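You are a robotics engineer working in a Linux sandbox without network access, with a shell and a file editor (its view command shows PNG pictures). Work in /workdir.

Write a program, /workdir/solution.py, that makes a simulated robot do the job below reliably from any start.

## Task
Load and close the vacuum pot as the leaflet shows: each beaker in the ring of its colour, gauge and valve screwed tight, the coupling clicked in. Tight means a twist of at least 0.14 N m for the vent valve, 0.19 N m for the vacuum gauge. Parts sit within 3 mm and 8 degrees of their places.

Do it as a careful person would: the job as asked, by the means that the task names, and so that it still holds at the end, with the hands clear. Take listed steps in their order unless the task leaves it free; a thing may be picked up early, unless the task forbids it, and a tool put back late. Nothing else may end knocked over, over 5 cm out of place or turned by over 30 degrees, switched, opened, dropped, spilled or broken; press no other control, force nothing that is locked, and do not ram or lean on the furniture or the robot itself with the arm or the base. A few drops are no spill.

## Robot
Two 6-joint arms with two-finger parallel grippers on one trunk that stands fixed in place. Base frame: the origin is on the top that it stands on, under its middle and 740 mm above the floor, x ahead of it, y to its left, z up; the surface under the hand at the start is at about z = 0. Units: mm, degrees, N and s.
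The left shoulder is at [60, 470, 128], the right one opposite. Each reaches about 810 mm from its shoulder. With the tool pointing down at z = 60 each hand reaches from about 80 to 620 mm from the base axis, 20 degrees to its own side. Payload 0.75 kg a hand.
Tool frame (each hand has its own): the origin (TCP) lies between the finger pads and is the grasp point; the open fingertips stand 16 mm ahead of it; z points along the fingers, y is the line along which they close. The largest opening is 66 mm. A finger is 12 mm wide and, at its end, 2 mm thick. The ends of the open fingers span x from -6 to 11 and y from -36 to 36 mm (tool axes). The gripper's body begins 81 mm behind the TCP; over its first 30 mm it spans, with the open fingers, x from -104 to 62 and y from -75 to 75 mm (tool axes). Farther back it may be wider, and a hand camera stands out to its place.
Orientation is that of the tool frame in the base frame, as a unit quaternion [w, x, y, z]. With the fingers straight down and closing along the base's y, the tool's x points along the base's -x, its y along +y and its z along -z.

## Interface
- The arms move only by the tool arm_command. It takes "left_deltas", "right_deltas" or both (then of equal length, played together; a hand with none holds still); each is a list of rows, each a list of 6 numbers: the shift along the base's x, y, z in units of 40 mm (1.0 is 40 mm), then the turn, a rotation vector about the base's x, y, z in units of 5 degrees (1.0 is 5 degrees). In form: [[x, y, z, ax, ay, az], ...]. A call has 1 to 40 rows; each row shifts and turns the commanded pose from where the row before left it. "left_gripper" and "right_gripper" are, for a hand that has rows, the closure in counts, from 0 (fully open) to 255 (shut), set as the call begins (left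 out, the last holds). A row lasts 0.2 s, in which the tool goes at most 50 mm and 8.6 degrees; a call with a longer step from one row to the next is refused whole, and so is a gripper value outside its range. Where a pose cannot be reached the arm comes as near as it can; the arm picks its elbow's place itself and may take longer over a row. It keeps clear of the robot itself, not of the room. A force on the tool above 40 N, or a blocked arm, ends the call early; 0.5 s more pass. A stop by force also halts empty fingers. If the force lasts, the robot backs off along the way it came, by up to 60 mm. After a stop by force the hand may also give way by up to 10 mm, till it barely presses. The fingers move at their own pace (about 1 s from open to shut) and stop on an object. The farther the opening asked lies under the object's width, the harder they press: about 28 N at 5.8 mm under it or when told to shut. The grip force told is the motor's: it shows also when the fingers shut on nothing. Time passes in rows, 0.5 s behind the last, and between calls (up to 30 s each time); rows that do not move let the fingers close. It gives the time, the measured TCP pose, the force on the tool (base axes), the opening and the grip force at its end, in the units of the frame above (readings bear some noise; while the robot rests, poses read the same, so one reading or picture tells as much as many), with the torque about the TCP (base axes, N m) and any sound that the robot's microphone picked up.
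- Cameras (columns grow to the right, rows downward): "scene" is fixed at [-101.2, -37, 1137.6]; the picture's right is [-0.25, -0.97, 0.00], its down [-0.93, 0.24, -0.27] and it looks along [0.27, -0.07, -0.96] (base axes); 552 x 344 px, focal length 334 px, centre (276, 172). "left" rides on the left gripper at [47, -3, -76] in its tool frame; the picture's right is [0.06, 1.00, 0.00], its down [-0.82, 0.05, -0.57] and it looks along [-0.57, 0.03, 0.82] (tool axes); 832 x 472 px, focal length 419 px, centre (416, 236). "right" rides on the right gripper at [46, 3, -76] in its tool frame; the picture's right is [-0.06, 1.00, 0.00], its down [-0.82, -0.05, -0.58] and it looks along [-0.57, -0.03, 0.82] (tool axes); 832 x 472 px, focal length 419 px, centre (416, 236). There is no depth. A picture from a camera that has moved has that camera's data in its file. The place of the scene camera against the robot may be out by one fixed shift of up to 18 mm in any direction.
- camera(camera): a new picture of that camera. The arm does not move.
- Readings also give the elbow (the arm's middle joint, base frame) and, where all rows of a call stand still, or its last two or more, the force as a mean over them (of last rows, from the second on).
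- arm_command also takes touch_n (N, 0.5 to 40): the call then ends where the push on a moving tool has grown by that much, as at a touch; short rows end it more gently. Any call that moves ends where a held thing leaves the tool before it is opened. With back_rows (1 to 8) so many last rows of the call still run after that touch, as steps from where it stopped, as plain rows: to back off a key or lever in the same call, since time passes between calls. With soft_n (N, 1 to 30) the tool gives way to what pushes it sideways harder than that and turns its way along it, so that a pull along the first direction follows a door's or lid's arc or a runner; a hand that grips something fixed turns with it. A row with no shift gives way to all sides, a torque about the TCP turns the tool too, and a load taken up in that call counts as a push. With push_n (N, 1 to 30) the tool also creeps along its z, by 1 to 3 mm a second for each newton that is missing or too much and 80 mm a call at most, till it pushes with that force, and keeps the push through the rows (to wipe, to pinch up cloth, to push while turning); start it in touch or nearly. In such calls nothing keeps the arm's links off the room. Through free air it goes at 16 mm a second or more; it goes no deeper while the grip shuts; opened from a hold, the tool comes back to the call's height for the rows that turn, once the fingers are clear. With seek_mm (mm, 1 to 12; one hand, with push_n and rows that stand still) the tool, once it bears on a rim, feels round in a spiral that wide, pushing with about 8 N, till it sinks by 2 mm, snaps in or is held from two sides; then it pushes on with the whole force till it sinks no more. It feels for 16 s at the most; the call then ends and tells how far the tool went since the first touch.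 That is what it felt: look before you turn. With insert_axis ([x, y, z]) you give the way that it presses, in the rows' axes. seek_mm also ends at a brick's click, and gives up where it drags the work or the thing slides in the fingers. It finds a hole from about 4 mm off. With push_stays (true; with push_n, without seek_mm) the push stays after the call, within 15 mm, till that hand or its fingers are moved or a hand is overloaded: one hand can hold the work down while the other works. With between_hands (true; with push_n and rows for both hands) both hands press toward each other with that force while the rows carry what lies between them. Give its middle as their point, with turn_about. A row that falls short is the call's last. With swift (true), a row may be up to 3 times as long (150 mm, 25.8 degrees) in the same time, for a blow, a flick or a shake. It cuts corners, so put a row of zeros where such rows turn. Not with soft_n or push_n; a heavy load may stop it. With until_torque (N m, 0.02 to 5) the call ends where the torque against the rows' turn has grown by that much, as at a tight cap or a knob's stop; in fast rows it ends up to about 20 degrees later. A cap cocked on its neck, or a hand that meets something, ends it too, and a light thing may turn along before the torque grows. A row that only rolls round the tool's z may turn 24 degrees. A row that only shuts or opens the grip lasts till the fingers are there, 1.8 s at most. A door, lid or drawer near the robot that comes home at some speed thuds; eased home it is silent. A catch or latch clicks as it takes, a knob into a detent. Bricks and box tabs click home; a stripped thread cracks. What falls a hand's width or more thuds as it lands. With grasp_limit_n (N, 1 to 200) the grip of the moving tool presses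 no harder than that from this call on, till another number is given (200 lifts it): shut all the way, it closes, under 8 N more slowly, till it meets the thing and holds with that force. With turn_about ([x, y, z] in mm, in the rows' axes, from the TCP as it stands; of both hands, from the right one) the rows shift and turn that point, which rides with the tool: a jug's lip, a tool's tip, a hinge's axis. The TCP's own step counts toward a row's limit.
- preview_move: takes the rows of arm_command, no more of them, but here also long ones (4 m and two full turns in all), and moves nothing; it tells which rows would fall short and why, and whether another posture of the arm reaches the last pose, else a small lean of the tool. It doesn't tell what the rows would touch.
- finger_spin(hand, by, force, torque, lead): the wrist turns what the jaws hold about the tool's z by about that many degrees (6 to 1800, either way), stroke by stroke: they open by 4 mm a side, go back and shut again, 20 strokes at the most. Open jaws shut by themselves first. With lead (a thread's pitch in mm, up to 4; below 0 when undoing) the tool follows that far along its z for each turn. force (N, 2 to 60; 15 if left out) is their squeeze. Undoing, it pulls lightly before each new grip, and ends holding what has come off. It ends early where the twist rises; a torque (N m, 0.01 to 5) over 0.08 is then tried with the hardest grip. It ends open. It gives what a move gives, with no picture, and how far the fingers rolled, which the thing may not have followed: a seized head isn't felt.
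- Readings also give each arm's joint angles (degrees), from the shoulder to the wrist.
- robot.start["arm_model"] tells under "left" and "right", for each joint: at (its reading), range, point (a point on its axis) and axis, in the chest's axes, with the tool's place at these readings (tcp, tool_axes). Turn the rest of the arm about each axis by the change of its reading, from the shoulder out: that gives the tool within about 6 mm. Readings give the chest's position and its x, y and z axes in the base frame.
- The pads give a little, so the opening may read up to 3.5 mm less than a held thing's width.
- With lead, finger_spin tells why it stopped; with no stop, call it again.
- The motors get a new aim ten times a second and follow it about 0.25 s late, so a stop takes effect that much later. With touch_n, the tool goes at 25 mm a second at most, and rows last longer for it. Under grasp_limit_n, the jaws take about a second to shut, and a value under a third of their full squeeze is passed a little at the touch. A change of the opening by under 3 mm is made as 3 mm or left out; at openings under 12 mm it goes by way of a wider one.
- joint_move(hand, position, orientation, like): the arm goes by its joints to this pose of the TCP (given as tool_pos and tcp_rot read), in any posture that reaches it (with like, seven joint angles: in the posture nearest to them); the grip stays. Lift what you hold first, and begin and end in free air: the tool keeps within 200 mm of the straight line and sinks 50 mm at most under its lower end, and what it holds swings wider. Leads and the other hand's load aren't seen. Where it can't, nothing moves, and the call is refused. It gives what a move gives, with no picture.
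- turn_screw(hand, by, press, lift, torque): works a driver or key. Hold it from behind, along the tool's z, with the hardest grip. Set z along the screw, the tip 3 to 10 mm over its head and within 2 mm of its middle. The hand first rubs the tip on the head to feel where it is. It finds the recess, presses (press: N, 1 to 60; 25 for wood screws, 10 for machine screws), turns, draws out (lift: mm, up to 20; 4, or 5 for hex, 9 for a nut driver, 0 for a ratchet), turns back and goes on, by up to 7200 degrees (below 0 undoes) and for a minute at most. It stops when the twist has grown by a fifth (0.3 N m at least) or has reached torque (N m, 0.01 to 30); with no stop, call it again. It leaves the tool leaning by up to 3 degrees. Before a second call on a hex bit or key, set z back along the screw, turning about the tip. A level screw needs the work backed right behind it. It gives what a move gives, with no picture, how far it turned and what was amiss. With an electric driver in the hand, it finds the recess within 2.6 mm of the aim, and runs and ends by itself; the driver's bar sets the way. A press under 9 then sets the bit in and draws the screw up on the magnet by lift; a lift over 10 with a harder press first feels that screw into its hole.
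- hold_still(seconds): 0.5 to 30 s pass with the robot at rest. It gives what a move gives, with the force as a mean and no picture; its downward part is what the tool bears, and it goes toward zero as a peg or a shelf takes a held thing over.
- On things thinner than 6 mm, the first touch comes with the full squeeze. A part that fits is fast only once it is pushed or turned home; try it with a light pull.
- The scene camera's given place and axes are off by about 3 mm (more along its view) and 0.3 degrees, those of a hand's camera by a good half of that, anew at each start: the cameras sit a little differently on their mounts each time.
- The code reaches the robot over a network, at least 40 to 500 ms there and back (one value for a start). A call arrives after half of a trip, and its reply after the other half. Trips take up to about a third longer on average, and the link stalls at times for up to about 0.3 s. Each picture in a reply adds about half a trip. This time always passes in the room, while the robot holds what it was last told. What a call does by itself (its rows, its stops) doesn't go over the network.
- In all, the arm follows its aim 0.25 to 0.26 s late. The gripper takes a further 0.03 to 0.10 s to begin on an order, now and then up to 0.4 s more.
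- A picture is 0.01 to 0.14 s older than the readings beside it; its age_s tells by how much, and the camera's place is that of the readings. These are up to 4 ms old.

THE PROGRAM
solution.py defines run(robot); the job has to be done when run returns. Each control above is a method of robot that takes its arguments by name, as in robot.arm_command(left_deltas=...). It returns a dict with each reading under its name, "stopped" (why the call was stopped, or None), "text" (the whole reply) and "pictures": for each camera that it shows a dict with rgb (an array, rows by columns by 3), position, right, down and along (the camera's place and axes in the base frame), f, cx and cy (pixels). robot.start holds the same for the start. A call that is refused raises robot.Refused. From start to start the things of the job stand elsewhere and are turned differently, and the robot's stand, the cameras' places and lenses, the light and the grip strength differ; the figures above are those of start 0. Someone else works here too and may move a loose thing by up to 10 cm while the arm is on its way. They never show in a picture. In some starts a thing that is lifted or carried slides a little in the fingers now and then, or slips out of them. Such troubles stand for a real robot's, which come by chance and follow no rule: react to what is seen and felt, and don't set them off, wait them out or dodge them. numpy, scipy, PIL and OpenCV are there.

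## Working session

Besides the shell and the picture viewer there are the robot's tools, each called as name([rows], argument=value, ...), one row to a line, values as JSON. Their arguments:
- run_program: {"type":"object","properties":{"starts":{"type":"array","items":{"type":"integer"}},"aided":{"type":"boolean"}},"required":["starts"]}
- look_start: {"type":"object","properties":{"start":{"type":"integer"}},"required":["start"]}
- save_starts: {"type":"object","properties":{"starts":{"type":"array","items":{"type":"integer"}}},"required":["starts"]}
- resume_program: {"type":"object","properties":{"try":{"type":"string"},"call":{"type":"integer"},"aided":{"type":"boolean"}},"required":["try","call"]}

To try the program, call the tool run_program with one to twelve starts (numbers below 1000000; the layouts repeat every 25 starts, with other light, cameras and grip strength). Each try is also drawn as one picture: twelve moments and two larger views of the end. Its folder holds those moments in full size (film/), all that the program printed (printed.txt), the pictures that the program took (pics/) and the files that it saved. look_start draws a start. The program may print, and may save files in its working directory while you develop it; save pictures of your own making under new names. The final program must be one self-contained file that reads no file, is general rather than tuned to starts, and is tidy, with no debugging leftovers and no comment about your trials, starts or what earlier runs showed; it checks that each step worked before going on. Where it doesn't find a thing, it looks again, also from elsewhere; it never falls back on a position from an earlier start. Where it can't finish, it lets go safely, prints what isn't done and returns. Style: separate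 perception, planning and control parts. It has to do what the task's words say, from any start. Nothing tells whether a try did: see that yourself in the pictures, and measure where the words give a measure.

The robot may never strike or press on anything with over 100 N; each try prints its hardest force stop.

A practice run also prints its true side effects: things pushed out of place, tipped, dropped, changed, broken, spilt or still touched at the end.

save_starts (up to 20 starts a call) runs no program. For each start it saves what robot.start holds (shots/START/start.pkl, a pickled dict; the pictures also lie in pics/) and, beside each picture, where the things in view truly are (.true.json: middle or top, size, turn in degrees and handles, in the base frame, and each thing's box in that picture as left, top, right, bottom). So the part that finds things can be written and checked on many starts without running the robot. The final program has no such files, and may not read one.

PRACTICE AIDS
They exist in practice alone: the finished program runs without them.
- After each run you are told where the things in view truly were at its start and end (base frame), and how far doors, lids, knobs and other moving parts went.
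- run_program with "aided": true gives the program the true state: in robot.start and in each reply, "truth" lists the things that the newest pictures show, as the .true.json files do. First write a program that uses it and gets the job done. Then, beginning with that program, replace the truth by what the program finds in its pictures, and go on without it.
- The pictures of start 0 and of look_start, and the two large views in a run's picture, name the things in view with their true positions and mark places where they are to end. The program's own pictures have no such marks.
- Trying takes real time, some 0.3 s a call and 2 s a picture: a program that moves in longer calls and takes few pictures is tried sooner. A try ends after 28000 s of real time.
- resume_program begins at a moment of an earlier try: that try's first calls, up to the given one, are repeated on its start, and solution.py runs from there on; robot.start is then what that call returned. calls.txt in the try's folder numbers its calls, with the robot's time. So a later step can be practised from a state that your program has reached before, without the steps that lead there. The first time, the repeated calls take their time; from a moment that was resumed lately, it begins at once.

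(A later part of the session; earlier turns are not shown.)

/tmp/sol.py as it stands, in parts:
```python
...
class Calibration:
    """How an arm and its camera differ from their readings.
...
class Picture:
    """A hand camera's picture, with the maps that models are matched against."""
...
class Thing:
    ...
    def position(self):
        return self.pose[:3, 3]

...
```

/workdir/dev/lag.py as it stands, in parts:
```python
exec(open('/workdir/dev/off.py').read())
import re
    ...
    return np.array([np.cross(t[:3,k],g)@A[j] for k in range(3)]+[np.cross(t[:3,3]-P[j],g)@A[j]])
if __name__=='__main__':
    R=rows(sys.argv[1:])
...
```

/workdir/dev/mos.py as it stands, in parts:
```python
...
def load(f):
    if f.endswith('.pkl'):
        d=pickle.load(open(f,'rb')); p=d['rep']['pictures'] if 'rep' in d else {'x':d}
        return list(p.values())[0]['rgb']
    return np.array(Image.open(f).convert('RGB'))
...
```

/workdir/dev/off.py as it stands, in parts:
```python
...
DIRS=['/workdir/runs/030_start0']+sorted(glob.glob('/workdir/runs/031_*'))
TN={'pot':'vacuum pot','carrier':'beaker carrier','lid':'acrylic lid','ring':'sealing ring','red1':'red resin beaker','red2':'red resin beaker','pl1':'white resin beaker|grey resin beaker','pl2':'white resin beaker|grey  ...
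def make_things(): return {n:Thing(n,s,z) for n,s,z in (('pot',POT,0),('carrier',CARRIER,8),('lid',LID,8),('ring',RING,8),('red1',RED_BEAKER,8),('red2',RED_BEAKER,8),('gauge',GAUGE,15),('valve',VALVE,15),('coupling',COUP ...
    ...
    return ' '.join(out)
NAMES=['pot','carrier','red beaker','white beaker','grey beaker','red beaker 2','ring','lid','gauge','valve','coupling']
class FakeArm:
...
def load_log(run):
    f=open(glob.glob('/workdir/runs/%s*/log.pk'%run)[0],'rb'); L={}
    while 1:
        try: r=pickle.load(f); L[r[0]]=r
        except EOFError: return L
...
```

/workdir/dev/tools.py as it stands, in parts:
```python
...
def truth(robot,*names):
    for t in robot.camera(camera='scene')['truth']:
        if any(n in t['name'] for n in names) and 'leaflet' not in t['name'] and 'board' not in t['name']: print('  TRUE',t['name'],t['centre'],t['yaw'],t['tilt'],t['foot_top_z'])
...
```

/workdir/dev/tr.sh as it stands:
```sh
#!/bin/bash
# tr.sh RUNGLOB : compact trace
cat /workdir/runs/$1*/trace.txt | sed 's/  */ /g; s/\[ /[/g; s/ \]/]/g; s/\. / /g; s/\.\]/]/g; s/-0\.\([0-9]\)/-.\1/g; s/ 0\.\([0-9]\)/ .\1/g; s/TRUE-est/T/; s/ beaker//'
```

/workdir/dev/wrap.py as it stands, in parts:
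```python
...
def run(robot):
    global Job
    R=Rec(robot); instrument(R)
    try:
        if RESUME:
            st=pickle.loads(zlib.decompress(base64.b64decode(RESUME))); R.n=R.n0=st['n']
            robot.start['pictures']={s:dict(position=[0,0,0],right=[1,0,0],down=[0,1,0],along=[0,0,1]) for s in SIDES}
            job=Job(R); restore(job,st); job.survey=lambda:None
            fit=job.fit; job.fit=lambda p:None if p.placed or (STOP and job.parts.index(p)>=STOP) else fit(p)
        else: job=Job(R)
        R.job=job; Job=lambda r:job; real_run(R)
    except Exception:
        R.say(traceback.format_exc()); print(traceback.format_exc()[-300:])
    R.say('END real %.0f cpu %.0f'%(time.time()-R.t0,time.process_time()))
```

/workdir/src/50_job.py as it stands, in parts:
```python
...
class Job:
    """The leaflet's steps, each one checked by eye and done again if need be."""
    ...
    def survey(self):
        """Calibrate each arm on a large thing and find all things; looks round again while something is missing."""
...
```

```bash
cd /workdir; ls runs | tail -5; free -m; dev/tr.sh 043 | grep -v " obs \| move \| settle \| roll \| grip " | cut -c1-150 | head -150; du -sh runs/043*
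```

```text
042_start113
043_start114
043_start115
043_start116
043_start117
               total        used        free      shared  buff/cache   available
Mem:            3984         353        3531          13         320        3630
Swap:              0           0           0
56 106 found pot [195.6 -4.9 -0] -2.1
56 106 found carrier [66.1 196.3 7.9] .0
56 106 found red [238.1 -290.1 8] -.0
56 106 found white [166.1 -292.6 8] .0
56 106 found grey [163.6 -220.6 8] .0
56 106 found red [235.6 -218 8] -.0
56 106 found sealing ring [200.8 -255.3 8] -1.9
56 106 found lid [204.2 314.1 8.1] .0
56 106 found vacuum gauge [35.7 -251.2 15] -6.2
56 106 found vent valve [32.9 -176.1 15.1] 10.3
56 106 found hose coupling [38.1 -326.6 11] -19.5
56 106 CHECKPOINT 56 fit carrier
59 112 PICK carrier real 732 
76 138 CHECKPOINT 76 set_down carrier
76 138 SET_DOWN carrier real 753 
76 138 LINE_UP carrier real 753 (80.0, -74.06018028401728)
86 152 LINE_UP carrier real 773 (44.0, -74.06018028401728)
122 196 sink [5.4 2.5] l [197.6 -4.9 53.8] h-94 f[-1 -1 5] tw0.05 w15.0
123 198 INSPECT carrier real 818 
127 201 PLACED carrier .5 .4
127 201 CHECKPOINT 127 fit red
129 209 PICK red real 827 
148 236 CHECKPOINT 148 set_down red
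148 236 SET_DOWN red real 847 
148 236 LINE_UP red real 847 (72.0, 42.89345550575625)
155 248 LINE_UP red real 861 (19.0, 42.89345550575625)
175 278 sink [4.1 2.5] r [229 24.9 60.4] h43 f[-1 -3 3] tw-.03 w35.7
176 279 INSPECT red real 890 
179 282 PLACED red 1.1 .0
179 282 CHECKPOINT 179 fit white
179 282 PICK white real 895 
196 310 CHECKPOINT 196 set_down white
196 310 SET_DOWN white real 915 
196 310 LINE_UP white real 915 (72.0, 132.80912626643578)
207 329 LINE_UP white real 936 (19.0, 132.80912626643578)
217 344 sink [5 2.5] r [167.5 26.8 61.7] h133 f[0 -1 4] tw-.01 w36.7
218 345 INSPECT white real 951 
221 349 PLACED white .9 .0
221 349 CHECKPOINT 221 fit grey
221 349 PICK grey real 956 
239 378 CHECKPOINT 239 set_down grey
239 378 SET_DOWN grey real 978 
239 378 LINE_UP grey real 978 (72.0, 132.87844730382022)
246 391 LINE_UP grey real 993 (19.0, 132.87844730382022)
260 410 sink [5.6 2.5] r [226.5 -35.8 60.1] h133 f[-3 -7 5] tw-.02 w35.7
261 411 INSPECT grey real 1013 
264 415 PLACED grey .3 .0
264 415 CHECKPOINT 264 fit red
264 415 PICK red real 1017 
282 444 CHECKPOINT 282 set_down red
282 444 SET_DOWN red real 1039 
282 444 LINE_UP red real 1039 (72.0, 42.88950638623217)
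292 461 LINE_UP red real 1060 (19.0, 42.88950638623217)
310 492 sink [5.8 2.5] r [164.5 -33.6 59.7] h43 f[0 1 8] tw-.07 w36.6
311 493 INSPECT red real 1096 
314 497 PLACED red .6 .0
314 497 CHECKPOINT 314 fit sealing ring
317 506 PICK sealing ring real 1106 
334 531 CHECKPOINT 334 set_down sealing ring
334 531 SET_DOWN sealing ring real 1126 
334 531 LINE_UP sealing ring real 1126 (30.0, 90.0)
352 553 LINE_UP sealing ring real 1157 (11.0, 90.0)
373 576 sink [3.7 2.5] r [282.6 3.7 90.7] h90 f[-4 -12 0] tw0.11 w8.3
374 578 INSPECT sealing ring real 1196 
378 581 PLACED sealing ring .8 .0
378 581 CHECKPOINT 378 fit lid
382 592 PICK lid real 1208 
399 616 CHECKPOINT 399 set_down lid
399 616 SET_DOWN lid real 1231 
399 616 LINE_UP lid real 1231 (30.0, -74.01462642620652)
413 633 LINE_UP lid real 1260 (17.0, -74.01462642620652)
431 653 sink [5.2 2.5] l [196.6 -4.5 114.5] h-92 f[0 4 -2] tw0.00 w21.9
432 655 INSPECT lid real 1291 
436 658 PLACED lid .6 .1
436 658 CHECKPOINT 436 fit vacuum gauge
438 666 PICK vacuum gauge real 1301 
456 692 CHECKPOINT 456 insert vacuum gauge
456 692 INSERT vacuum gauge real 1326 
456 692 LINE_UP vacuum gauge real 1326 (10.0, 178.34635129936277, 7.0, array([0., 0., 0]))
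475 724 sink [3.5 3] r [195.1 -5.3 151.3] h178 f[-4 -15 -4] tw0.02 w44.5
493 746 sink [5.4 3] r [195.5 -4.4 146.4] h178 f[1 0 10] tw0.00 w44.5
495 747 CHECKPOINT 495 screw_in vacuum gauge
495 747 SCREW_IN vacuum gauge real 1401 
497 751 press [4] r [195.4 -4.4 146.4] h178 f[4 13 12] tw-.02 w45.1
510 772 press [4] r [195.4 -5.1 142.2] h-126 f[4 10 9] tw-.01 w45.7
521 793 press [4] r [195.4 -5.8 139.5] h-126 f[3 10 9] tw-.04 w45.7
541 824 press [4] r [194.9 -6.2 140] h-127 f[2 2 5] tw-.01 w45.2
556 848 press [4] r [194.5 -6.4 140.8] h-125 f[2 2 6] tw0.01 w44.5
579 876 INSPECT vacuum gauge real 1594 
582 879 PLACED vacuum gauge 1.9 .0
582 879 CHECKPOINT 582 fit vent valve
582 879 PICK vent valve real 1600 
603 913 CHECKPOINT 603 insert vent valve
603 913 INSERT vent valve real 1632 
603 913 LINE_UP vent valve real 1632 (10.0, 177.82702829059892, 7.0, array([0., 0., 0]))
622 947 sink [4.2 3] r [198.2 54.4 150.8] h178 f[-6 -25 -8] tw-.01 w24.7
629 955 sink [2.6 3] r [198.1 54.2 146.8] h178 f[2 5 10] tw0.02 w24.7
631 956 CHECKPOINT 631 screw_in vent valve
631 956 SCREW_IN vent valve real 1693 
633 959 press [4] r [198 53.8 149.6] h178 f[-1 -7 -6] tw0.02 w25.2
644 979 press [4] r [198.1 54.8 145.2] h-124 f[0 -0 -5] tw0.05 w25.0
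661 1007 press [4] r [197.3 54.3 144.7] h-124 f[6 24 8] tw-.01 w25.3
671 1026 press [4] r [197.2 54.2 144] h-123 f[6 27 9] tw-.02 w25.3
688 1053 press [4] r [197 54.5 142.3] h-123 f[7 24 9] tw0.00 w24.7
723 1092 INSPECT vent valve real 1891 
726 1095 PLACED vent valve .2 .0
726 1095 CHECKPOINT 726 fit hose coupling
726 1095 PICK hose coupling real 1895 
747 1131 CHECKPOINT 747 insert hose coupling
747 1131 INSERT hose coupling real 1924 
747 1131 LINE_UP hose coupling real 1924 (14.0, 81.82541822701613, 7.0, array([0., 0., 0]))
759 1152 sink [3.7 3] r [192.2 -62.1 148.7] h82 f[-1 -1 3] tw-.03 w16.7
769 1163 sink [6.7 3] r [192.5 -62.6 141.5] h82 f[-2 -10 1] tw0.04 w16.7
771 1164 CHECKPOINT 771 click_in hose coupling
771 1164 CLICK_IN hose coupling real 1981 
772 1167 press [8] r [192.7 -62.6 139.9] h82 f[0 -4 2] tw0.05 w16.7
773 1169 press [10] r [192.6 -62.7 138.2] h82 f[1 -2 6] tw-.01 w16.7
774 1170 press [12] r [192.6 -62.5 137.2] h82 f[2 4 11] tw-.01 w16.7
777 1174 press [14] r [192.6 -62.4 136.7] h82 f[-1 -5 9] tw0.00 w16.7
778 1175 press [17] r [192.5 -62.4 136.1] h82 f[-0 -6 13] tw-.02 w16.7
779 1176 press [20] r [192.5 -61.5 135.6] h82 f[2 1 19] tw-.03 w16.7
788 1190 press [10] r [192.4 -66.4 156.8] h72 f[-1 -5 6] tw0.01 w8.5
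789 1191 press [14] r [192.3 -66.4 156.7] h72 f[2 5 17] tw-.01 w8.5
790 1192 press [18] r [192 -66.3 156.7] h72 f[1 4 17] tw0.01 w8.5
791 1193 press [22] r [191.6 -66.2 156.4] h72 f[-1 -3 16] tw0.00 w8.5
792 1195 press [24] r [191.4 -66.2 156.1] h72 f[3 5 22] tw0.00 w8.5
793 1196 press [26] r [191 -66.5 155.6] h72 f[1 -0 19] tw-.03 w8.5
794 1197 press [28] r [191 -66.4 155] h72 f[1 -0 22] tw0.03 w8.3
795 1198 reply arm_command ['heard: snap'] None
795 1198 press [30] r [190.6 -67.1 151.1] h72 f[1 -4 19] tw-.01 w8.5
796 1200 INSPECT hose coupling real 2041 
799 1204 SETBACK the hose coupling is 4.1 mm and 1.7 degrees from its seat
799 1204 RECOVER hose coupling real 2046 
799 1204 INSPECT hose coupling real 2046 
802 1208 SETBACK the hose coupling is 5.0 mm and 1.7 degrees from its seat
802 1208 RECOVER hose coupling real 2052 
802 1208 INSPECT hose coupling real 2052 
805 1213 SETBACK the hose coupling is 5.3 mm and 1.6 degrees from its seat
805 1213 RECOVER hose coupling real 2057 
805 1213 INSPECT hose coupling real 2057 
808 1218 SETBACK the hose coupling is 5.5 mm and 1.7 degrees from its seat
808 1218 RECOVER hose coupling real 2062 
808 1218 INSPECT hose coupling real 2062 
811 1223 SETBACK the hose coupling is 5.6 mm and 1.8 degrees from its seat
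811 1223 RECOVER hose coupling real 2066 
811 1223 INSPECT hose coupling real 2066 
814 1227 SETBACK the hose coupling is 5.8 mm and 1.8 degrees from its seat
814 1227 RECOVER hose coupling real 2070 
814 1227 INSPECT hose coupling real 2070 
814 1227 SETBACK the right arm cannot reach [181 -83 396]
19M	runs/043_start114
22M	runs/043_start115
20M	runs/043_start116
186M	runs/043_start117
```

```bash
cd /workdir; ls -la runs/043_start114 runs/043_start115| head -30; tail -3 runs/043_start114/trace.txt; dmesg 2>/dev/null | tail -5; cat /sys/fs/cgroup/memory.events /sys/fs/cgroup/memory.peak /sys/fs/cgroup/memory.max 2>/dev/null; tail -1 runs/043_start117/trace.txt; dev/tr.sh 043_start117 | awk '$1>=779' | grep " obs " | cut -c1-140 | head -24; df -h /workdir
```

```text
runs/043_start114:
total 9256
drwxr-xr-x  4 agent agent    4096 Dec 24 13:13 .
drwxr-xr-x 58 agent agent    4096 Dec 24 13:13 ..
drwxr-xr-x  2 agent agent    4096 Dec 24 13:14 .link
-rw-r--r--  1 agent agent    9928 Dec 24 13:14 joints.txt
-rw-r--r--  1 agent agent 9351328 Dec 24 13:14 log.pk
drwxr-xr-x  2 agent agent    4096 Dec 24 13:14 pics
-rw-r--r--  1 agent agent       0 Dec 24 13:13 printed.txt
-rw-r--r--  1 agent agent   89840 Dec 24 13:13 solution.py
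-rw-r--r--  1 agent agent    1910 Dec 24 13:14 trace.txt

runs/043_start115:
total 10256
drwxr-xr-x  4 agent agent     4096 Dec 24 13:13 .
drwxr-xr-x 58 agent agent     4096 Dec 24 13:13 ..
drwxr-xr-x  2 agent agent     4096 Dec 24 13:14 .link
-rw-r--r--  1 agent agent     9924 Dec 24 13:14 joints.txt
-rw-r--r--  1 agent agent 10377286 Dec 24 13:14 log.pk
drwxr-xr-x  2 agent agent     4096 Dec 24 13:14 pics
-rw-r--r--  1 agent agent        0 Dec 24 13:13 printed.txt
-rw-r--r--  1 agent agent    89840 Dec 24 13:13 solution.py
-rw-r--r--  1 agent agent     1919 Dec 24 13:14 trace.txt
50 100  move r [ 201.4 -334.2  179.5] h135 f[6. 8. 3.] tw0.00 w65.9 e [-2.1  0.5  0.8]
53 104  move r [ 225.9 -249.4  216.7] h-170 f[-5. -8. -6.] tw-0.07 w65.9 e [2.7 1.1 0.6]
56 113  move r [ 230.8 -330.1  249.2] h30 f[ 2.  2. -7.] tw0.02 w65.9 e [ 0.8 -0.1 -0.8]
815 1231 END real 2072 cpu 263
781 1178 obs hose coupling r #781 sup .88 n100 s3 [192.1 -66.6 104.9] tilt 1.8 T [5.8 -9.3 -3.4] y0 t2 z102
784 1183 obs hose coupling r #784 sup .80 n105 s2 [192 -66.9 104.5] tilt 1.8 T [5.9 -8.9 -2.9] y0 t2 z102
799 1204 obs hose coupling r #799 sup .84 n106 s8 [190.7 -67.6 101.5] tilt 1.7 T [6.6 -8.5 -3.5] y0 t1 z98
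799 1204 obs lid r #799 NONE [195.3 -6.6 68.1] tilt .0 T [5.7 -9.4 -.1] y-0 t0 z68
799 1204 obs pot r #799 sup .49 n357 s3 [195.4 -4.8 -.1] tilt .0 T [5.6 -9.2 .1] y-0 t0 z0
802 1208 obs hose coupling r #802 sup .81 n105 s1 [190.6 -67.6 102.5] tilt 1.6 T [6.7 -8.4 -4.4] y0 t1 z98
802 1208 obs lid r #802 sup .48 n271 s51 [195.2 -6.4 68.1] tilt .0 T [5.8 -9.6 -.1] y-1 t0 z68
802 1208 obs pot r #802 sup .56 n411 s4 [195.2 -4.7 -.1] tilt .0 T [5.8 -9.3 .1] y-0 t0 z0
805 1213 obs hose coupling r #805 sup .87 n107 s2 [190.9 -67.2 102.9] tilt 1.6 T [6.3 -8.7 -4.9] y0 t1 z98
805 1213 obs lid r #805 sup .66 n291 s43 [195.3 -6.1 68.1] tilt .0 T [5.7 -9.9 -.1] y-1 t0 z68
805 1213 obs pot r #805 sup .57 n421 s2 [195.4 -4.6 -.1] tilt .0 T [5.6 -9.4 .1] y-0 t0 z0
808 1218 obs hose coupling r #808 sup .87 n111 s3 [190.6 -67.1 103.2] tilt 1.7 T [6.6 -8.8 -5.2] y0 t1 z98
808 1218 obs lid r #808 sup .76 n292 s1 [194.8 -6.1 68.1] tilt .0 T [6.2 -9.9 -.1] y-0 t0 z68
808 1218 obs pot r #808 sup .63 n420 s1 [195.2 -4.7 -.1] tilt .0 T [5.8 -9.3 .1] y-0 t0 z0
811 1223 obs hose coupling r #811 sup .85 n110 s3 [190.8 -67.3 103.4] tilt 1.7 T [6.4 -8.6 -5.4] y0 t1 z98
811 1223 obs lid r #811 sup .79 n300 s1 [195.1 -6.3 68.1] tilt .0 T [5.9 -9.7 -.1] y-0 t0 z68
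811 1223 obs pot r #811 sup .64 n416 s5 [195.4 -4.9 -.1] tilt .0 T [5.6 -9.1 .1] y0 t0 z0
814 1227 obs hose coupling r #814 sup .83 n109 s1 [190.8 -67.5 103.5] tilt 1.7 T [6.4 -8.4 -5.5] y0 t1 z98
814 1227 obs lid r #814 sup .80 n343 s0 [195 -6.3 68.1] tilt .0 T [6 -9.7 -.1] y-0 t0 z68
814 1227 obs pot r #814 sup .65 n472 s2 [195.3 -4.9 -.1] tilt .0 T [5.7 -9.1 .1] y0 t0 z0
Filesystem      Size  Used Avail Use% Mounted on
/dev/vda        252G  3.6G   78G   5% /
```

```bash
cd /workdir; export OMP_NUM_THREADS=1 OPENBLAS_NUM_THREADS=1; cat > dev/sv.py <<'E'
exec(open('/workdir/dev/off.py').read())
import resource
TN2={'pot':'vacuum pot','carrier':'beaker carrier','lid':'acrylic lid','sealing ring':'sealing ring','red beaker':'red resin beaker','white beaker':'white resin beaker','grey beaker':'grey resin beaker'}
class A2(FakeArm):
    def __init__(s,robot,side): s.calibration=Calibration(side); s.side=side; s.joints=np.zeros(6)
Arm=A2
def replay(run):
    f=open(glob.glob('/workdir/runs/%s*/log.pk'%run)[0],'rb'); recs=[pickle.load(f) for i in range(16)]
    J=Job(None); J.rest=lambda a:None; truth={}
    def tour(arm,poses):
        out=[]
        for n,side,sh,tr,st in recs:
            if side==arm.side:
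                arm.calibration.mount=st['cal'][side][0]; sh=dict(sh); sh['rgb']=cv2.imdecode(sh['rgb'],1); out.append(Picture(sh,arm.calibration,st['cal'][side][5]))
                for nm in set(x['name'] for x in tr):
                    c=[x for x in tr if x['name']==nm]
                    if len(c)>=len(truth.get(nm,[])): truth[nm]=c
        return out
    J.tour=tour; t0=time.process_time()
    global survey_poses
    survey_poses=lambda a,t:None
    try: J.survey()
    except Setback as e: print(e)
    E=[]
    for t in J.scene.things:
        c=truth.get(TN2.get(t.name,t.name))
        if c: E.append(min((np.array(x['centre'][:2])-t.position[:2] for x in c),key=np.linalg.norm))
    print(run,'cpu %.0f'%(time.process_time()-t0),'rss',resource.getrusage(0).ru_maxrss//1024,np.round(np.linalg.norm(E-np.median(E,0),axis=1),1) if E else '')
    return J
if __name__=='__main__':
    for r in sys.argv[1:]: replay(r)
E
python dev/sv.py 043_start114
```

```text
043_start114 cpu 69 rss 1578 [0.8 2.  0.1 0.1 0.1 0.2 0.1 2.2 0.4 0.3 0.5]
```

```bash
cd /workdir; ls; wc -l src/*; cat src/10_geometry.py src/20_perception.py
```

```text
dev
pics
runs
shots
solution.py
src
start0
  203 src/10_geometry.py
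  215 src/20_perception.py
  395 src/25_scene.py
  262 src/30_control.py
  255 src/40_plan.py
  416 src/50_job.py
 1746 total
"""Load and close the vacuum pot.

The program has four parts:

* geometry:   rigid motions and the kinematics of the two arms,
* perception: models of the things, fitted to the hand cameras' pictures together
              with the errors of the arms, so that the robot calibrates itself as it looks,
* control:    moving a soft, sticking arm to where it is meant to be,
* planning:   the leaflet's steps, each one checked and if need be done again.

Units are mm, degrees, N and s. Poses are 4 x 4 matrices in the base frame.
"""
import contextlib
import itertools

import cv2
import numpy as np
from scipy.spatial.transform import Rotation


class Setback(Exception):
    """A step did not go as planned."""


# --------------------------------------------------------------------------------------
# Geometry
# --------------------------------------------------------------------------------------

SIDES = ("left", "right")
MIRROR = {"left": -1.0, "right": 1.0}
UPPER_ARM = np.array([59.5, 0.0, 300.0])
FOREARM = 300.0
WRIST_TO_TCP = 199.8
TOOL_DOWN = np.diag([-1.0, 1.0, -1.0])


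def turn(vector):
    """Rotation matrix of a rotation vector in degrees."""
    return cv2.Rodrigues(np.radians(np.asarray(vector, float)))[0]


def turn_vector(rotation):
    """Rotation vector, in degrees, of a rotation matrix."""
    return np.degrees(Rotation.from_matrix(rotation).as_rotvec())


def about_y(angle):
    return turn([0, angle, 0])


def about_z(angle):
    return turn([0, 0, angle])


def pose(position, rotation=None):
    result = np.eye(4)
    result[:3, 3] = position
    if rotation is not None:
        result[:3, :3] = rotation
    return result


def inverse(motion):
    return pose(-motion[:3, :3].T @ motion[:3, 3], motion[:3, :3].T)


def apply(motion, points):
    return np.asarray(points, float) @ motion[:3, :3].T + motion[:3, 3]


def shifted(motion, shift):
    return pose(motion[:3, 3] + shift, motion[:3, :3])


def at_height(motion, z):
    return shifted(motion, [0, 0, z - motion[2, 3]])


def wrap(angle):
    return (angle + 180.0) % 360.0 - 180.0


def bearing(vector):
    return float(np.degrees(np.arctan2(vector[1], vector[0])))


def direction(angle):
    return about_z(angle)[:, 0]


def yaw_of(motion):
    return bearing(motion[:3, 0])


def tilt_of(motion):
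    return float(np.degrees(np.arccos(np.clip(abs(motion[2, 2]), 0, 1))))


def tool_pose(position, heading, pitch=0.0):
    """Fingers down, the camera looking towards `heading`; `pitch` lifts the fingers that way."""
    return pose(position, about_z(heading) @ about_y(-pitch) @ TOOL_DOWN)


def heading_of(tool):
    return bearing(np.cross(tool[:3, 1], [0, 0, 1]))


def shoulder(side):
    return np.array([60.0, -470.0 * MIRROR[side], 128.0])


def azimuth(side, position):
    """Bearing of a place from the arm's shoulder."""
    return bearing(np.asarray(position)[:2] - shoulder(side)[:2])


def forward(side, joints):
    """Nominal TCP pose, and a point on each joint's axis with the axis itself."""
    sign = MIRROR[side]
    point, frame = shoulder(side), np.eye(3)
    links = (np.zeros(3), UPPER_ARM, [0, 0, FOREARM], np.zeros(3), np.zeros(3), [0, 0, WRIST_TO_TCP])
    points, axes = [], []
    for angle, rolls, link in zip(joints, (1, 0, 0, 1, 0, 1), links):
        axis = np.array([0.0, 0.0, sign] if rolls else [0.0, 1.0, 0.0])
        points.append(point)
        axes.append(frame @ axis)
        frame = frame @ turn(axis * angle)
        point = point + frame @ link
    return pose(point, frame), np.array(points), np.array(axes)


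def jacobian(side, joints, point):
    """Shift of `point` (mm) and turn of the tool (degrees) for one degree of each joint."""
    _, points, axes = forward(side, joints)
    return np.vstack([np.radians(np.cross(axes, point - points)).T, axes.T])


def solve_joints(side, tool):
    """Joint angles (elbow up) of a nominal TCP pose."""
    sign = MIRROR[side]
    wrist = tool[:3, 3] - WRIST_TO_TCP * tool[:3, 2] - shoulder(side)
    reach, upper = np.hypot(wrist[0], wrist[1]), np.linalg.norm(UPPER_ARM)
    crank = np.degrees(np.arctan2(UPPER_ARM[0], UPPER_ARM[2]))
    cosine = (wrist @ wrist - upper ** 2 - FOREARM ** 2) / (2 * upper * FOREARM)
    bend = np.arccos(np.clip(cosine, -1, 1))
    lean = np.arctan2(reach, wrist[2]) - np.arctan2(FOREARM * np.sin(bend), upper + FOREARM * np.cos(bend))
    waist, lift, elbow = bearing(wrist), np.degrees(lean) - crank, np.degrees(bend) + crank
    rest = (about_z(waist) @ about_y(lift + elbow)).T @ tool[:3, :3]
    return np.array([sign * waist, lift, elbow, sign * bearing(rest[:2, 2]),
                     np.degrees(np.arccos(np.clip(rest[2, 2], -1, 1))),
                     sign * bearing([-rest[2, 0], rest[2, 1]])])


def within_range(joints):
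    """Whether the joints keep a margin from their stops and from the stretched arm."""
    return bool(np.all(joints > [-170, -100, 22, -120, 8, -173]) and np.all(joints < [170, 67, 172, 120, 123, 173]))


def pose_error(actual, wanted, point=(0, 0, 0)):
    """Shift of a point of the tool, and turn, that lead from `actual` to `wanted`."""
    return np.r_[apply(wanted, point) - apply(actual, point), turn_vector(wanted[:3, :3] @ actual[:3, :3].T)]


class Calibration:
    """How an arm and its camera differ from their readings.

    The 17 errors are: joint offsets (6), shift (3) and tilt (2) of the arm's foot,
    shift (3) and turn (3) of the camera on its mount.
    """

    SPREAD = np.r_[0.8, 0.8, 0.8, 3.0, 3.0, 3.0, 5.0, 5.0, 3.0, 0.25, 0.25, [1.2] * 3, [0.15] * 3]

    def __init__(self, side):
        self.side = side
        self.mount, self.mount_readings = np.eye(4), 0
        self.errors = np.zeros(len(self.SPREAD))

    def read_mount(self, joints, camera):
        """Average the camera's nominal place on the tool over readings taken together."""
        self.mount_readings += 1
        step = pose_error(self.mount, inverse(forward(self.side, joints)[0]) @ camera) / self.mount_readings
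        self.mount = pose(self.mount[:3, 3] + step[:3], turn(step[3:]) @ self.mount[:3, :3])

    def joints_behind(self, camera):
        """The joint readings that go with a reading of the camera's pose."""
        return solve_joints(self.side, camera @ inverse(self.mount))

    def _foot(self):
        centre = shoulder(self.side) * [1, 1, 0]
        tilt = turn([self.errors[9], self.errors[10], 0])
        return pose(centre - tilt @ centre + self.errors[6:9], tilt)

    def tool(self, joints):
        return self._foot() @ forward(self.side, joints + self.errors[:6])[0]

    def joints(self, tool):
        return solve_joints(self.side, inverse(self._foot()) @ tool) - self.errors[:6]

    def camera_in_tool(self):
        return pose(self.mount[:3, 3] + self.errors[11:14], turn(self.errors[14:17]) @ self.mount[:3, :3])

    def camera(self, reading):
        return self.tool(self.joints_behind(reading)) @ self.camera_in_tool()


# --------------------------------------------------------------------------------------
# Perception: pictures
# --------------------------------------------------------------------------------------

# Log ratios red/green and blue/green, log brightness against the picture's bright parts; then their spreads.
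COLOURS = {
    "red": ((1.05, 0.04, -0.7), (0.7, 0.2, 1.1)),
    "orange": ((0.72, -0.44, -0.5), (0.22, 0.22, 0.8)),
    "blue": ((-0.4, 0.4, -0.7), (0.3, 0.24, 1.0)),
    "teal": ((-0.22, 0.0, -0.5), (0.16, 0.14, 0.7)),
    "brass": ((0.27, -0.95, -0.7), (0.2, 0.45, 1.2)),
    "white": ((0.0, -0.02, 0.3), (0.14, 0.14, 0.35)),
    "black": ((0.03, -0.03, -1.2), (0.2, 0.2, 0.8)),
}

# A finger as its own camera sees it: x, y beyond half the opening, and z in the tool frame.
FINGER = np.array([[-26, 6, -57], [-1.5, 0, 16], [8.5, 0, 16], [20, 21, -35.5], [28, 23, -47], [28, 70, -47],
                   [-26, 110, -57]], float)


def camera_pose(shot):
    """The camera's pose as the readings give it."""
    left, _, right = np.linalg.svd(np.array([shot["right"], shot["down"], shot["along"]]).T)
    return pose(shot["position"], left @ right)


def sample(image, pixels):
    """An image's values at a two-dimensional array of places."""
    return cv2.remap(image, pixels.astype(np.float32), None, cv2.INTER_LINEAR)


class Picture:
    """A hand camera's picture, with the maps that models are matched against."""

    def __init__(self, shot, calibration, opening):
        self.calibration = calibration
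        self.reading = camera_pose(shot)
        self.focal = float(shot["f"])
        self.centre = np.array([shot["cx"], shot["cy"]], np.float32) - 0.5
        self.rgb = np.asarray(shot["rgb"], np.float32)
        smooth = cv2.GaussianBlur(np.sqrt(self.rgb + 8), (0, 0), 0.7)
        self.slope_x = cv2.Sobel(smooth, cv2.CV_32F, 1, 0, scale=1 / 8)
        self.slope_y = cv2.Sobel(smooth, cv2.CV_32F, 0, 1, scale=1 / 8)
        self.clear = self._clear_of_fingers(opening)
        strength = np.sqrt((self.slope_x ** 2 + self.slope_y ** 2).sum(axis=2))
        self.grain = max(0.02, float(np.median(strength[self.clear > 0])))
        self._maps = {}

    @property
    def camera(self):
        return self.calibration.camera(self.reading)

    def _clear_of_fingers(self, opening):
        clear = np.ones(self.rgb.shape[:2], np.uint8)
        for sign in (1, -1):
            outline = apply(inverse(self.calibration.mount), (FINGER + [0, opening / 2, 0]) * [1, sign, 1])
            cv2.fillPoly(clear, [np.round(self.project(outline)).astype(np.int32)], 0)
        clear = cv2.erode(clear, cv2.getStructuringElement(cv2.MORPH_ELLIPSE, (17, 17)))
        return np.pad(clear[3:-3, 3:-3], 3).astype(np.float32)

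    def project(self, points):
        """Pixels of points in the camera's frame."""
        return self.centre + self.focal * points[..., :2] / np.maximum(points[..., 2:], 1e-3)

    def normals(self, points, tangents):
        """Unit normals, in the picture, of edges in the camera's frame."""
        along = tangents[..., :2] * points[..., 2:] - points[..., :2] * tangents[..., 2:]
        along = along / (np.hypot(along[..., :1], along[..., 1:]) + 1e-9)
        return np.concatenate([along[..., 1:], -along[..., :1]], axis=-1)

    def shows(self, points):
        return sample(self.clear, self.project(points)[None])[0] > 0.99

    def map(self, kind, blur):
        """How much each pixel has of a colour or, for "edges", of an edge with its doubled angle."""
        if (kind, blur) not in self._maps:
            if kind == "edges":
                xx, yy = (self.slope_x ** 2).sum(axis=2), (self.slope_y ** 2).sum(axis=2)
                field = np.dstack([xx - yy, 2 * (self.slope_x * self.slope_y).sum(axis=2)])
                field *= (self.clear / (xx + yy + (4 * self.grain) ** 2))[..., None]
            else:
                middle, spread = np.array(COLOURS[kind], np.float32)
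                field = self.clear * np.exp(-0.5 * (((self.tones() - middle) / spread) ** 4).sum(axis=2))
            self._maps[kind, blur] = cv2.GaussianBlur(field, (0, 0), blur)
        return self._maps[kind, blur]

    def tones(self):
        if "tones" not in self._maps:
            red, green, blue = cv2.split(np.log(cv2.GaussianBlur(self.rgb, (0, 0), 0.8) + 6))
            bright = (red + green + blue) / 3
            self._maps["tones"] = np.dstack([red - green, blue - green,
                                             bright - np.percentile(bright[self.clear > 0], 75)])
        return self._maps["tones"]

    def edges_near(self, pixels, normals, window):
        """For each model point, the offset along its normal of the likeliest edge, and a weight."""
        steps = np.arange(-window - 0.5, window + 0.75, 0.5)
        places = pixels[:, None] + steps[:, None] * normals[:, None]
        slope_x, slope_y = sample(self.slope_x, places), sample(self.slope_y, places)
        normal_x, normal_y = normals[:, 0, None, None], normals[:, 1, None, None]
        across = np.linalg.norm(slope_x * normal_x + slope_y * normal_y, axis=2)
        along = np.linalg.norm(slope_x * normal_y - slope_y * normal_x, axis=2)
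        before, middle, after = across[:, :-2], across[:, 1:-1], across[:, 2:]
        peaks = (middle >= before) & (middle > after) & (middle > 1.7 * along[:, 1:-1]) & (middle > 2 * self.grain)
        peaks = peaks * middle / (middle + 4 * self.grain) * (sample(self.clear, places[:, 1:-1]) > 0.99)
        best = np.arange(len(pixels)), np.argmax(peaks * np.exp(-1.5 * (steps[1:-1] / window) ** 2), axis=1)
        bend = np.minimum(before[best] - 2 * middle[best] + after[best], -1e-6)
        return steps[1:-1][best[1]] + np.clip(0.25 * (before[best] - after[best]) / bend, -0.5, 0.5), peaks[best]


# --------------------------------------------------------------------------------------
# Perception: what the things look like
# --------------------------------------------------------------------------------------

def circle(radius, z, x=0.0, y=0.0):
    """Points and tangents of a level circle."""
    angles = np.linspace(0, 2 * np.pi, int(np.clip(3 * radius, 24, 150)), endpoint=False)
    outward = np.c_[np.cos(angles), np.sin(angles), 0 * angles]
    return [x, y, z] + radius * outward, np.cross([0, 0, 1], outward)


def line(start, end):
    start, span = np.array(start, float), np.subtract(end, start)
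    count = int(np.clip(np.linalg.norm(span) / 2, 6, 40))
    return start + np.linspace(0.1, 0.9, count)[:, None] * span, np.tile(span / np.linalg.norm(span), (count, 1))


def lines(*corners):
    return [line(start, end) for start, end in zip(corners, corners[1:])]


class Shape:
    """A thing's edges, colours and bulk in its own frame, whose origin is the middle of its foot.

    patches: (colour, points); walls: cones (foot radius, foot z, top radius, top z) round the z axis, which
    show as outlines; solids: tubes (x, y, inner radius, outer radius, foot z, top z), which hide what is behind.
    """

    def __init__(self, edges, patches=(), walls=(), solids=(), keyed=False):
        self.edges, self.patches, self.walls, self.solids, self.keyed = edges, patches, walls, solids, keyed
        points = np.vstack([points for points, _ in edges])
        self.radius = float(np.hypot(points[:, 0], points[:, 1]).max())
        self.height = float(points[:, 2].max())
        self.size = len(points)
        self.sketch = [np.vstack([part[np.linspace(0, len(part), int(1.8 * len(part) ** 0.5), False, dtype=int)]
                                  for part in parts]) for parts in zip(*edges)]

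    def outline(self, eye):
        """Points, tangents and edge numbers of all that may show as an edge from `eye`."""
        edges = list(self.edges)
        for foot_radius, foot_z, top_radius, top_z in self.walls:
            level = foot_radius + (top_radius - foot_radius) * (eye[2] - foot_z) / (top_z - foot_z)
            spread = np.degrees(np.arccos(np.clip(level / max(np.hypot(eye[0], eye[1]), 1e-6), -1, 1)))
            for sign in (1, -1):
                outward = direction(bearing(eye) + sign * spread)
                edges.append(line(foot_radius * outward + [0, 0, foot_z], top_radius * outward + [0, 0, top_z]))
        numbers = np.concatenate([np.full(len(points), number) for number, (points, _) in enumerate(edges)])
        return np.vstack([points for points, _ in edges]), np.vstack([tangents for _, tangents in edges]), numbers

    def hides(self, points, eye):
        """Which of the points lie behind this shape's bulk."""
        hidden = np.zeros(len(points), bool)
        rays = eye - points
        rise = np.where(np.abs(rays[:, 2]) < 1e-6, 1e-6, rays[:, 2])
        for x, y, inner, outer, foot, top in self.solids:
            enter, leave = np.clip(np.sort([(foot + 0.3 - points[:, 2]) / rise, (top - 0.3 - points[:, 2]) / rise], 0), 0, 1)
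            start, run = points[:, :2] - [x, y], rays[:, :2]
            nearest = np.clip(-(start * run).sum(axis=1) / ((run ** 2).sum(axis=1) + 1e-9), enter, leave)
            first, closest, last = (np.linalg.norm(start + part[:, None] * run, axis=1) for part in (enter, nearest, leave))
            hidden |= (leave > enter) & (closest < outer - 0.2) & (np.maximum(first, last) > inner + 0.2)
        return hidden


BOARD_TOP = 8.0
SEATS = [("red", (30.4, 30.4)), ("white", (-30.4, 30.4)), ("grey", (30.4, -30.4)), ("red", (-30.4, -30.4))]
PORT_SPACING = 60.0

POT = Shape(
    [circle(78.7, 74), circle(80.3, 73.5), circle(92.5, 69), circle(78.0, 8.6),
     *lines((78, -3.9, 45.6), (69.1, -3.9, 45.6), (69.1, 3.9, 45.6), (78, 3.9, 45.6)),
     *(line((x, y, 10), (x, y, 45)) for x in (69.1, 78) for y in (-3.9, 3.9))],
    solids=[(0, 0, 78.7, 80.3, 0, 74), (0, 0, 80, 92.5, 66, 69), (73.3, 0, 0, 4, 8, 45.6)], keyed=True)
CARRIER = Shape(
    [circle(75.2, 4), circle(7, 58), *(circle(radius, 16, *seat) for _, seat in SEATS for radius in (17.7, 21.5)),
     *lines((75, -5.4, 4), (67.1, -5.4, 4), (67.1, 5.4, 4), (75, 5.4, 4))],
    patches=[("teal", circle(70, 4)[0][::5]),
             *((colour, circle(19.6, 16, *seat)[0][::4]) for colour, seat in SEATS if colour != "grey")],
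    walls=[(7.5, 4, 7.5, 57)],
    solids=[(0, 0, 0, 75.2, 0, 4), (0, 0, 0, 7, 4, 58), *((*seat, 17.7, 21.5, 4, 16) for _, seat in SEATS)], keyed=True)
BEAKER_EDGES = [circle(19.6, 52), circle(17.6, 52), circle(17.5, 40.4)]
RESIN = np.vstack([circle(radius, 40.4)[0] for radius in (5, 10, 14)])
BEAKER_SOLIDS = [(0, 0, 0, 17, 0, 40.4)]
PLAIN_BEAKER = Shape(BEAKER_EDGES, solids=BEAKER_SOLIDS)
RED_BEAKER = Shape(BEAKER_EDGES, [("red", circle(12, 40.4)[0])], solids=BEAKER_SOLIDS)
RING = Shape([circle(radius, z) for radius in (92, 82) for z in (11.7, 1.3)], [("orange", circle(87, 12)[0][::2])],
             solids=[(0, 0, 82, 92, 0, 12)])
LID = Shape(
    [circle(92.9, 23.9), circle(92.9, 13.6),
     *lines(*((10.9 * x, 73.6 * y, 44) for x, y in ((1, -1), (1, 1), (-1, 1), (-1, -1), (1, -1)))),
     *(circle(radius, 44, 0, y) for y in (PORT_SPACING, -PORT_SPACING) for radius in (9.65, 5.3)),
     circle(9.65, 44), circle(7.3, 44)],
    patches=[("red", circle(7.6, 44, 0, PORT_SPACING)[0][::2]), ("blue", circle(7.6, 44, 0, -PORT_SPACING)[0][::2])],
    solids=[(0, y, 0, 11, 24, 44) for y in range(-63, 64, 9)], keyed=True)
GAUGE = Shape([circle(20.05, 42.3), circle(23.05, 41), circle(23, 22)],
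              [("white", circle(12, 42.3)[0]), ("black", circle(21.7, 41.4)[0][::2])],
              walls=[(23, 22, 23, 41)], solids=[(0, 0, 0, 22.8, 22, 41)])
VALVE = Shape([circle(12.3, 42), circle(12.3, 24.7), circle(3.65, 42)],
              [("red", circle(8.5, 42)[0]), ("brass", circle(1.5, 42.5)[0][::4])],
              walls=[(12.8, 26, 12.8, 40)], solids=[(0, 0, 0, 12.3, 24.5, 42)])
COUPLING = Shape([circle(3.9, 52), circle(4.75, 35.4), circle(8.8, 33.5), circle(8.7, 14.5)],
                 [("blue", circle(7, 33.7)[0]), ("brass", circle(2, 52)[0][::3])],
                 walls=[(4.55, 35, 4.55, 49), (8.75, 14.5, 8.75, 33.5)],
                 solids=[(0, 0, 0, 4.4, 35, 52), (0, 0, 0, 8.7, 14.5, 33.7)])
```

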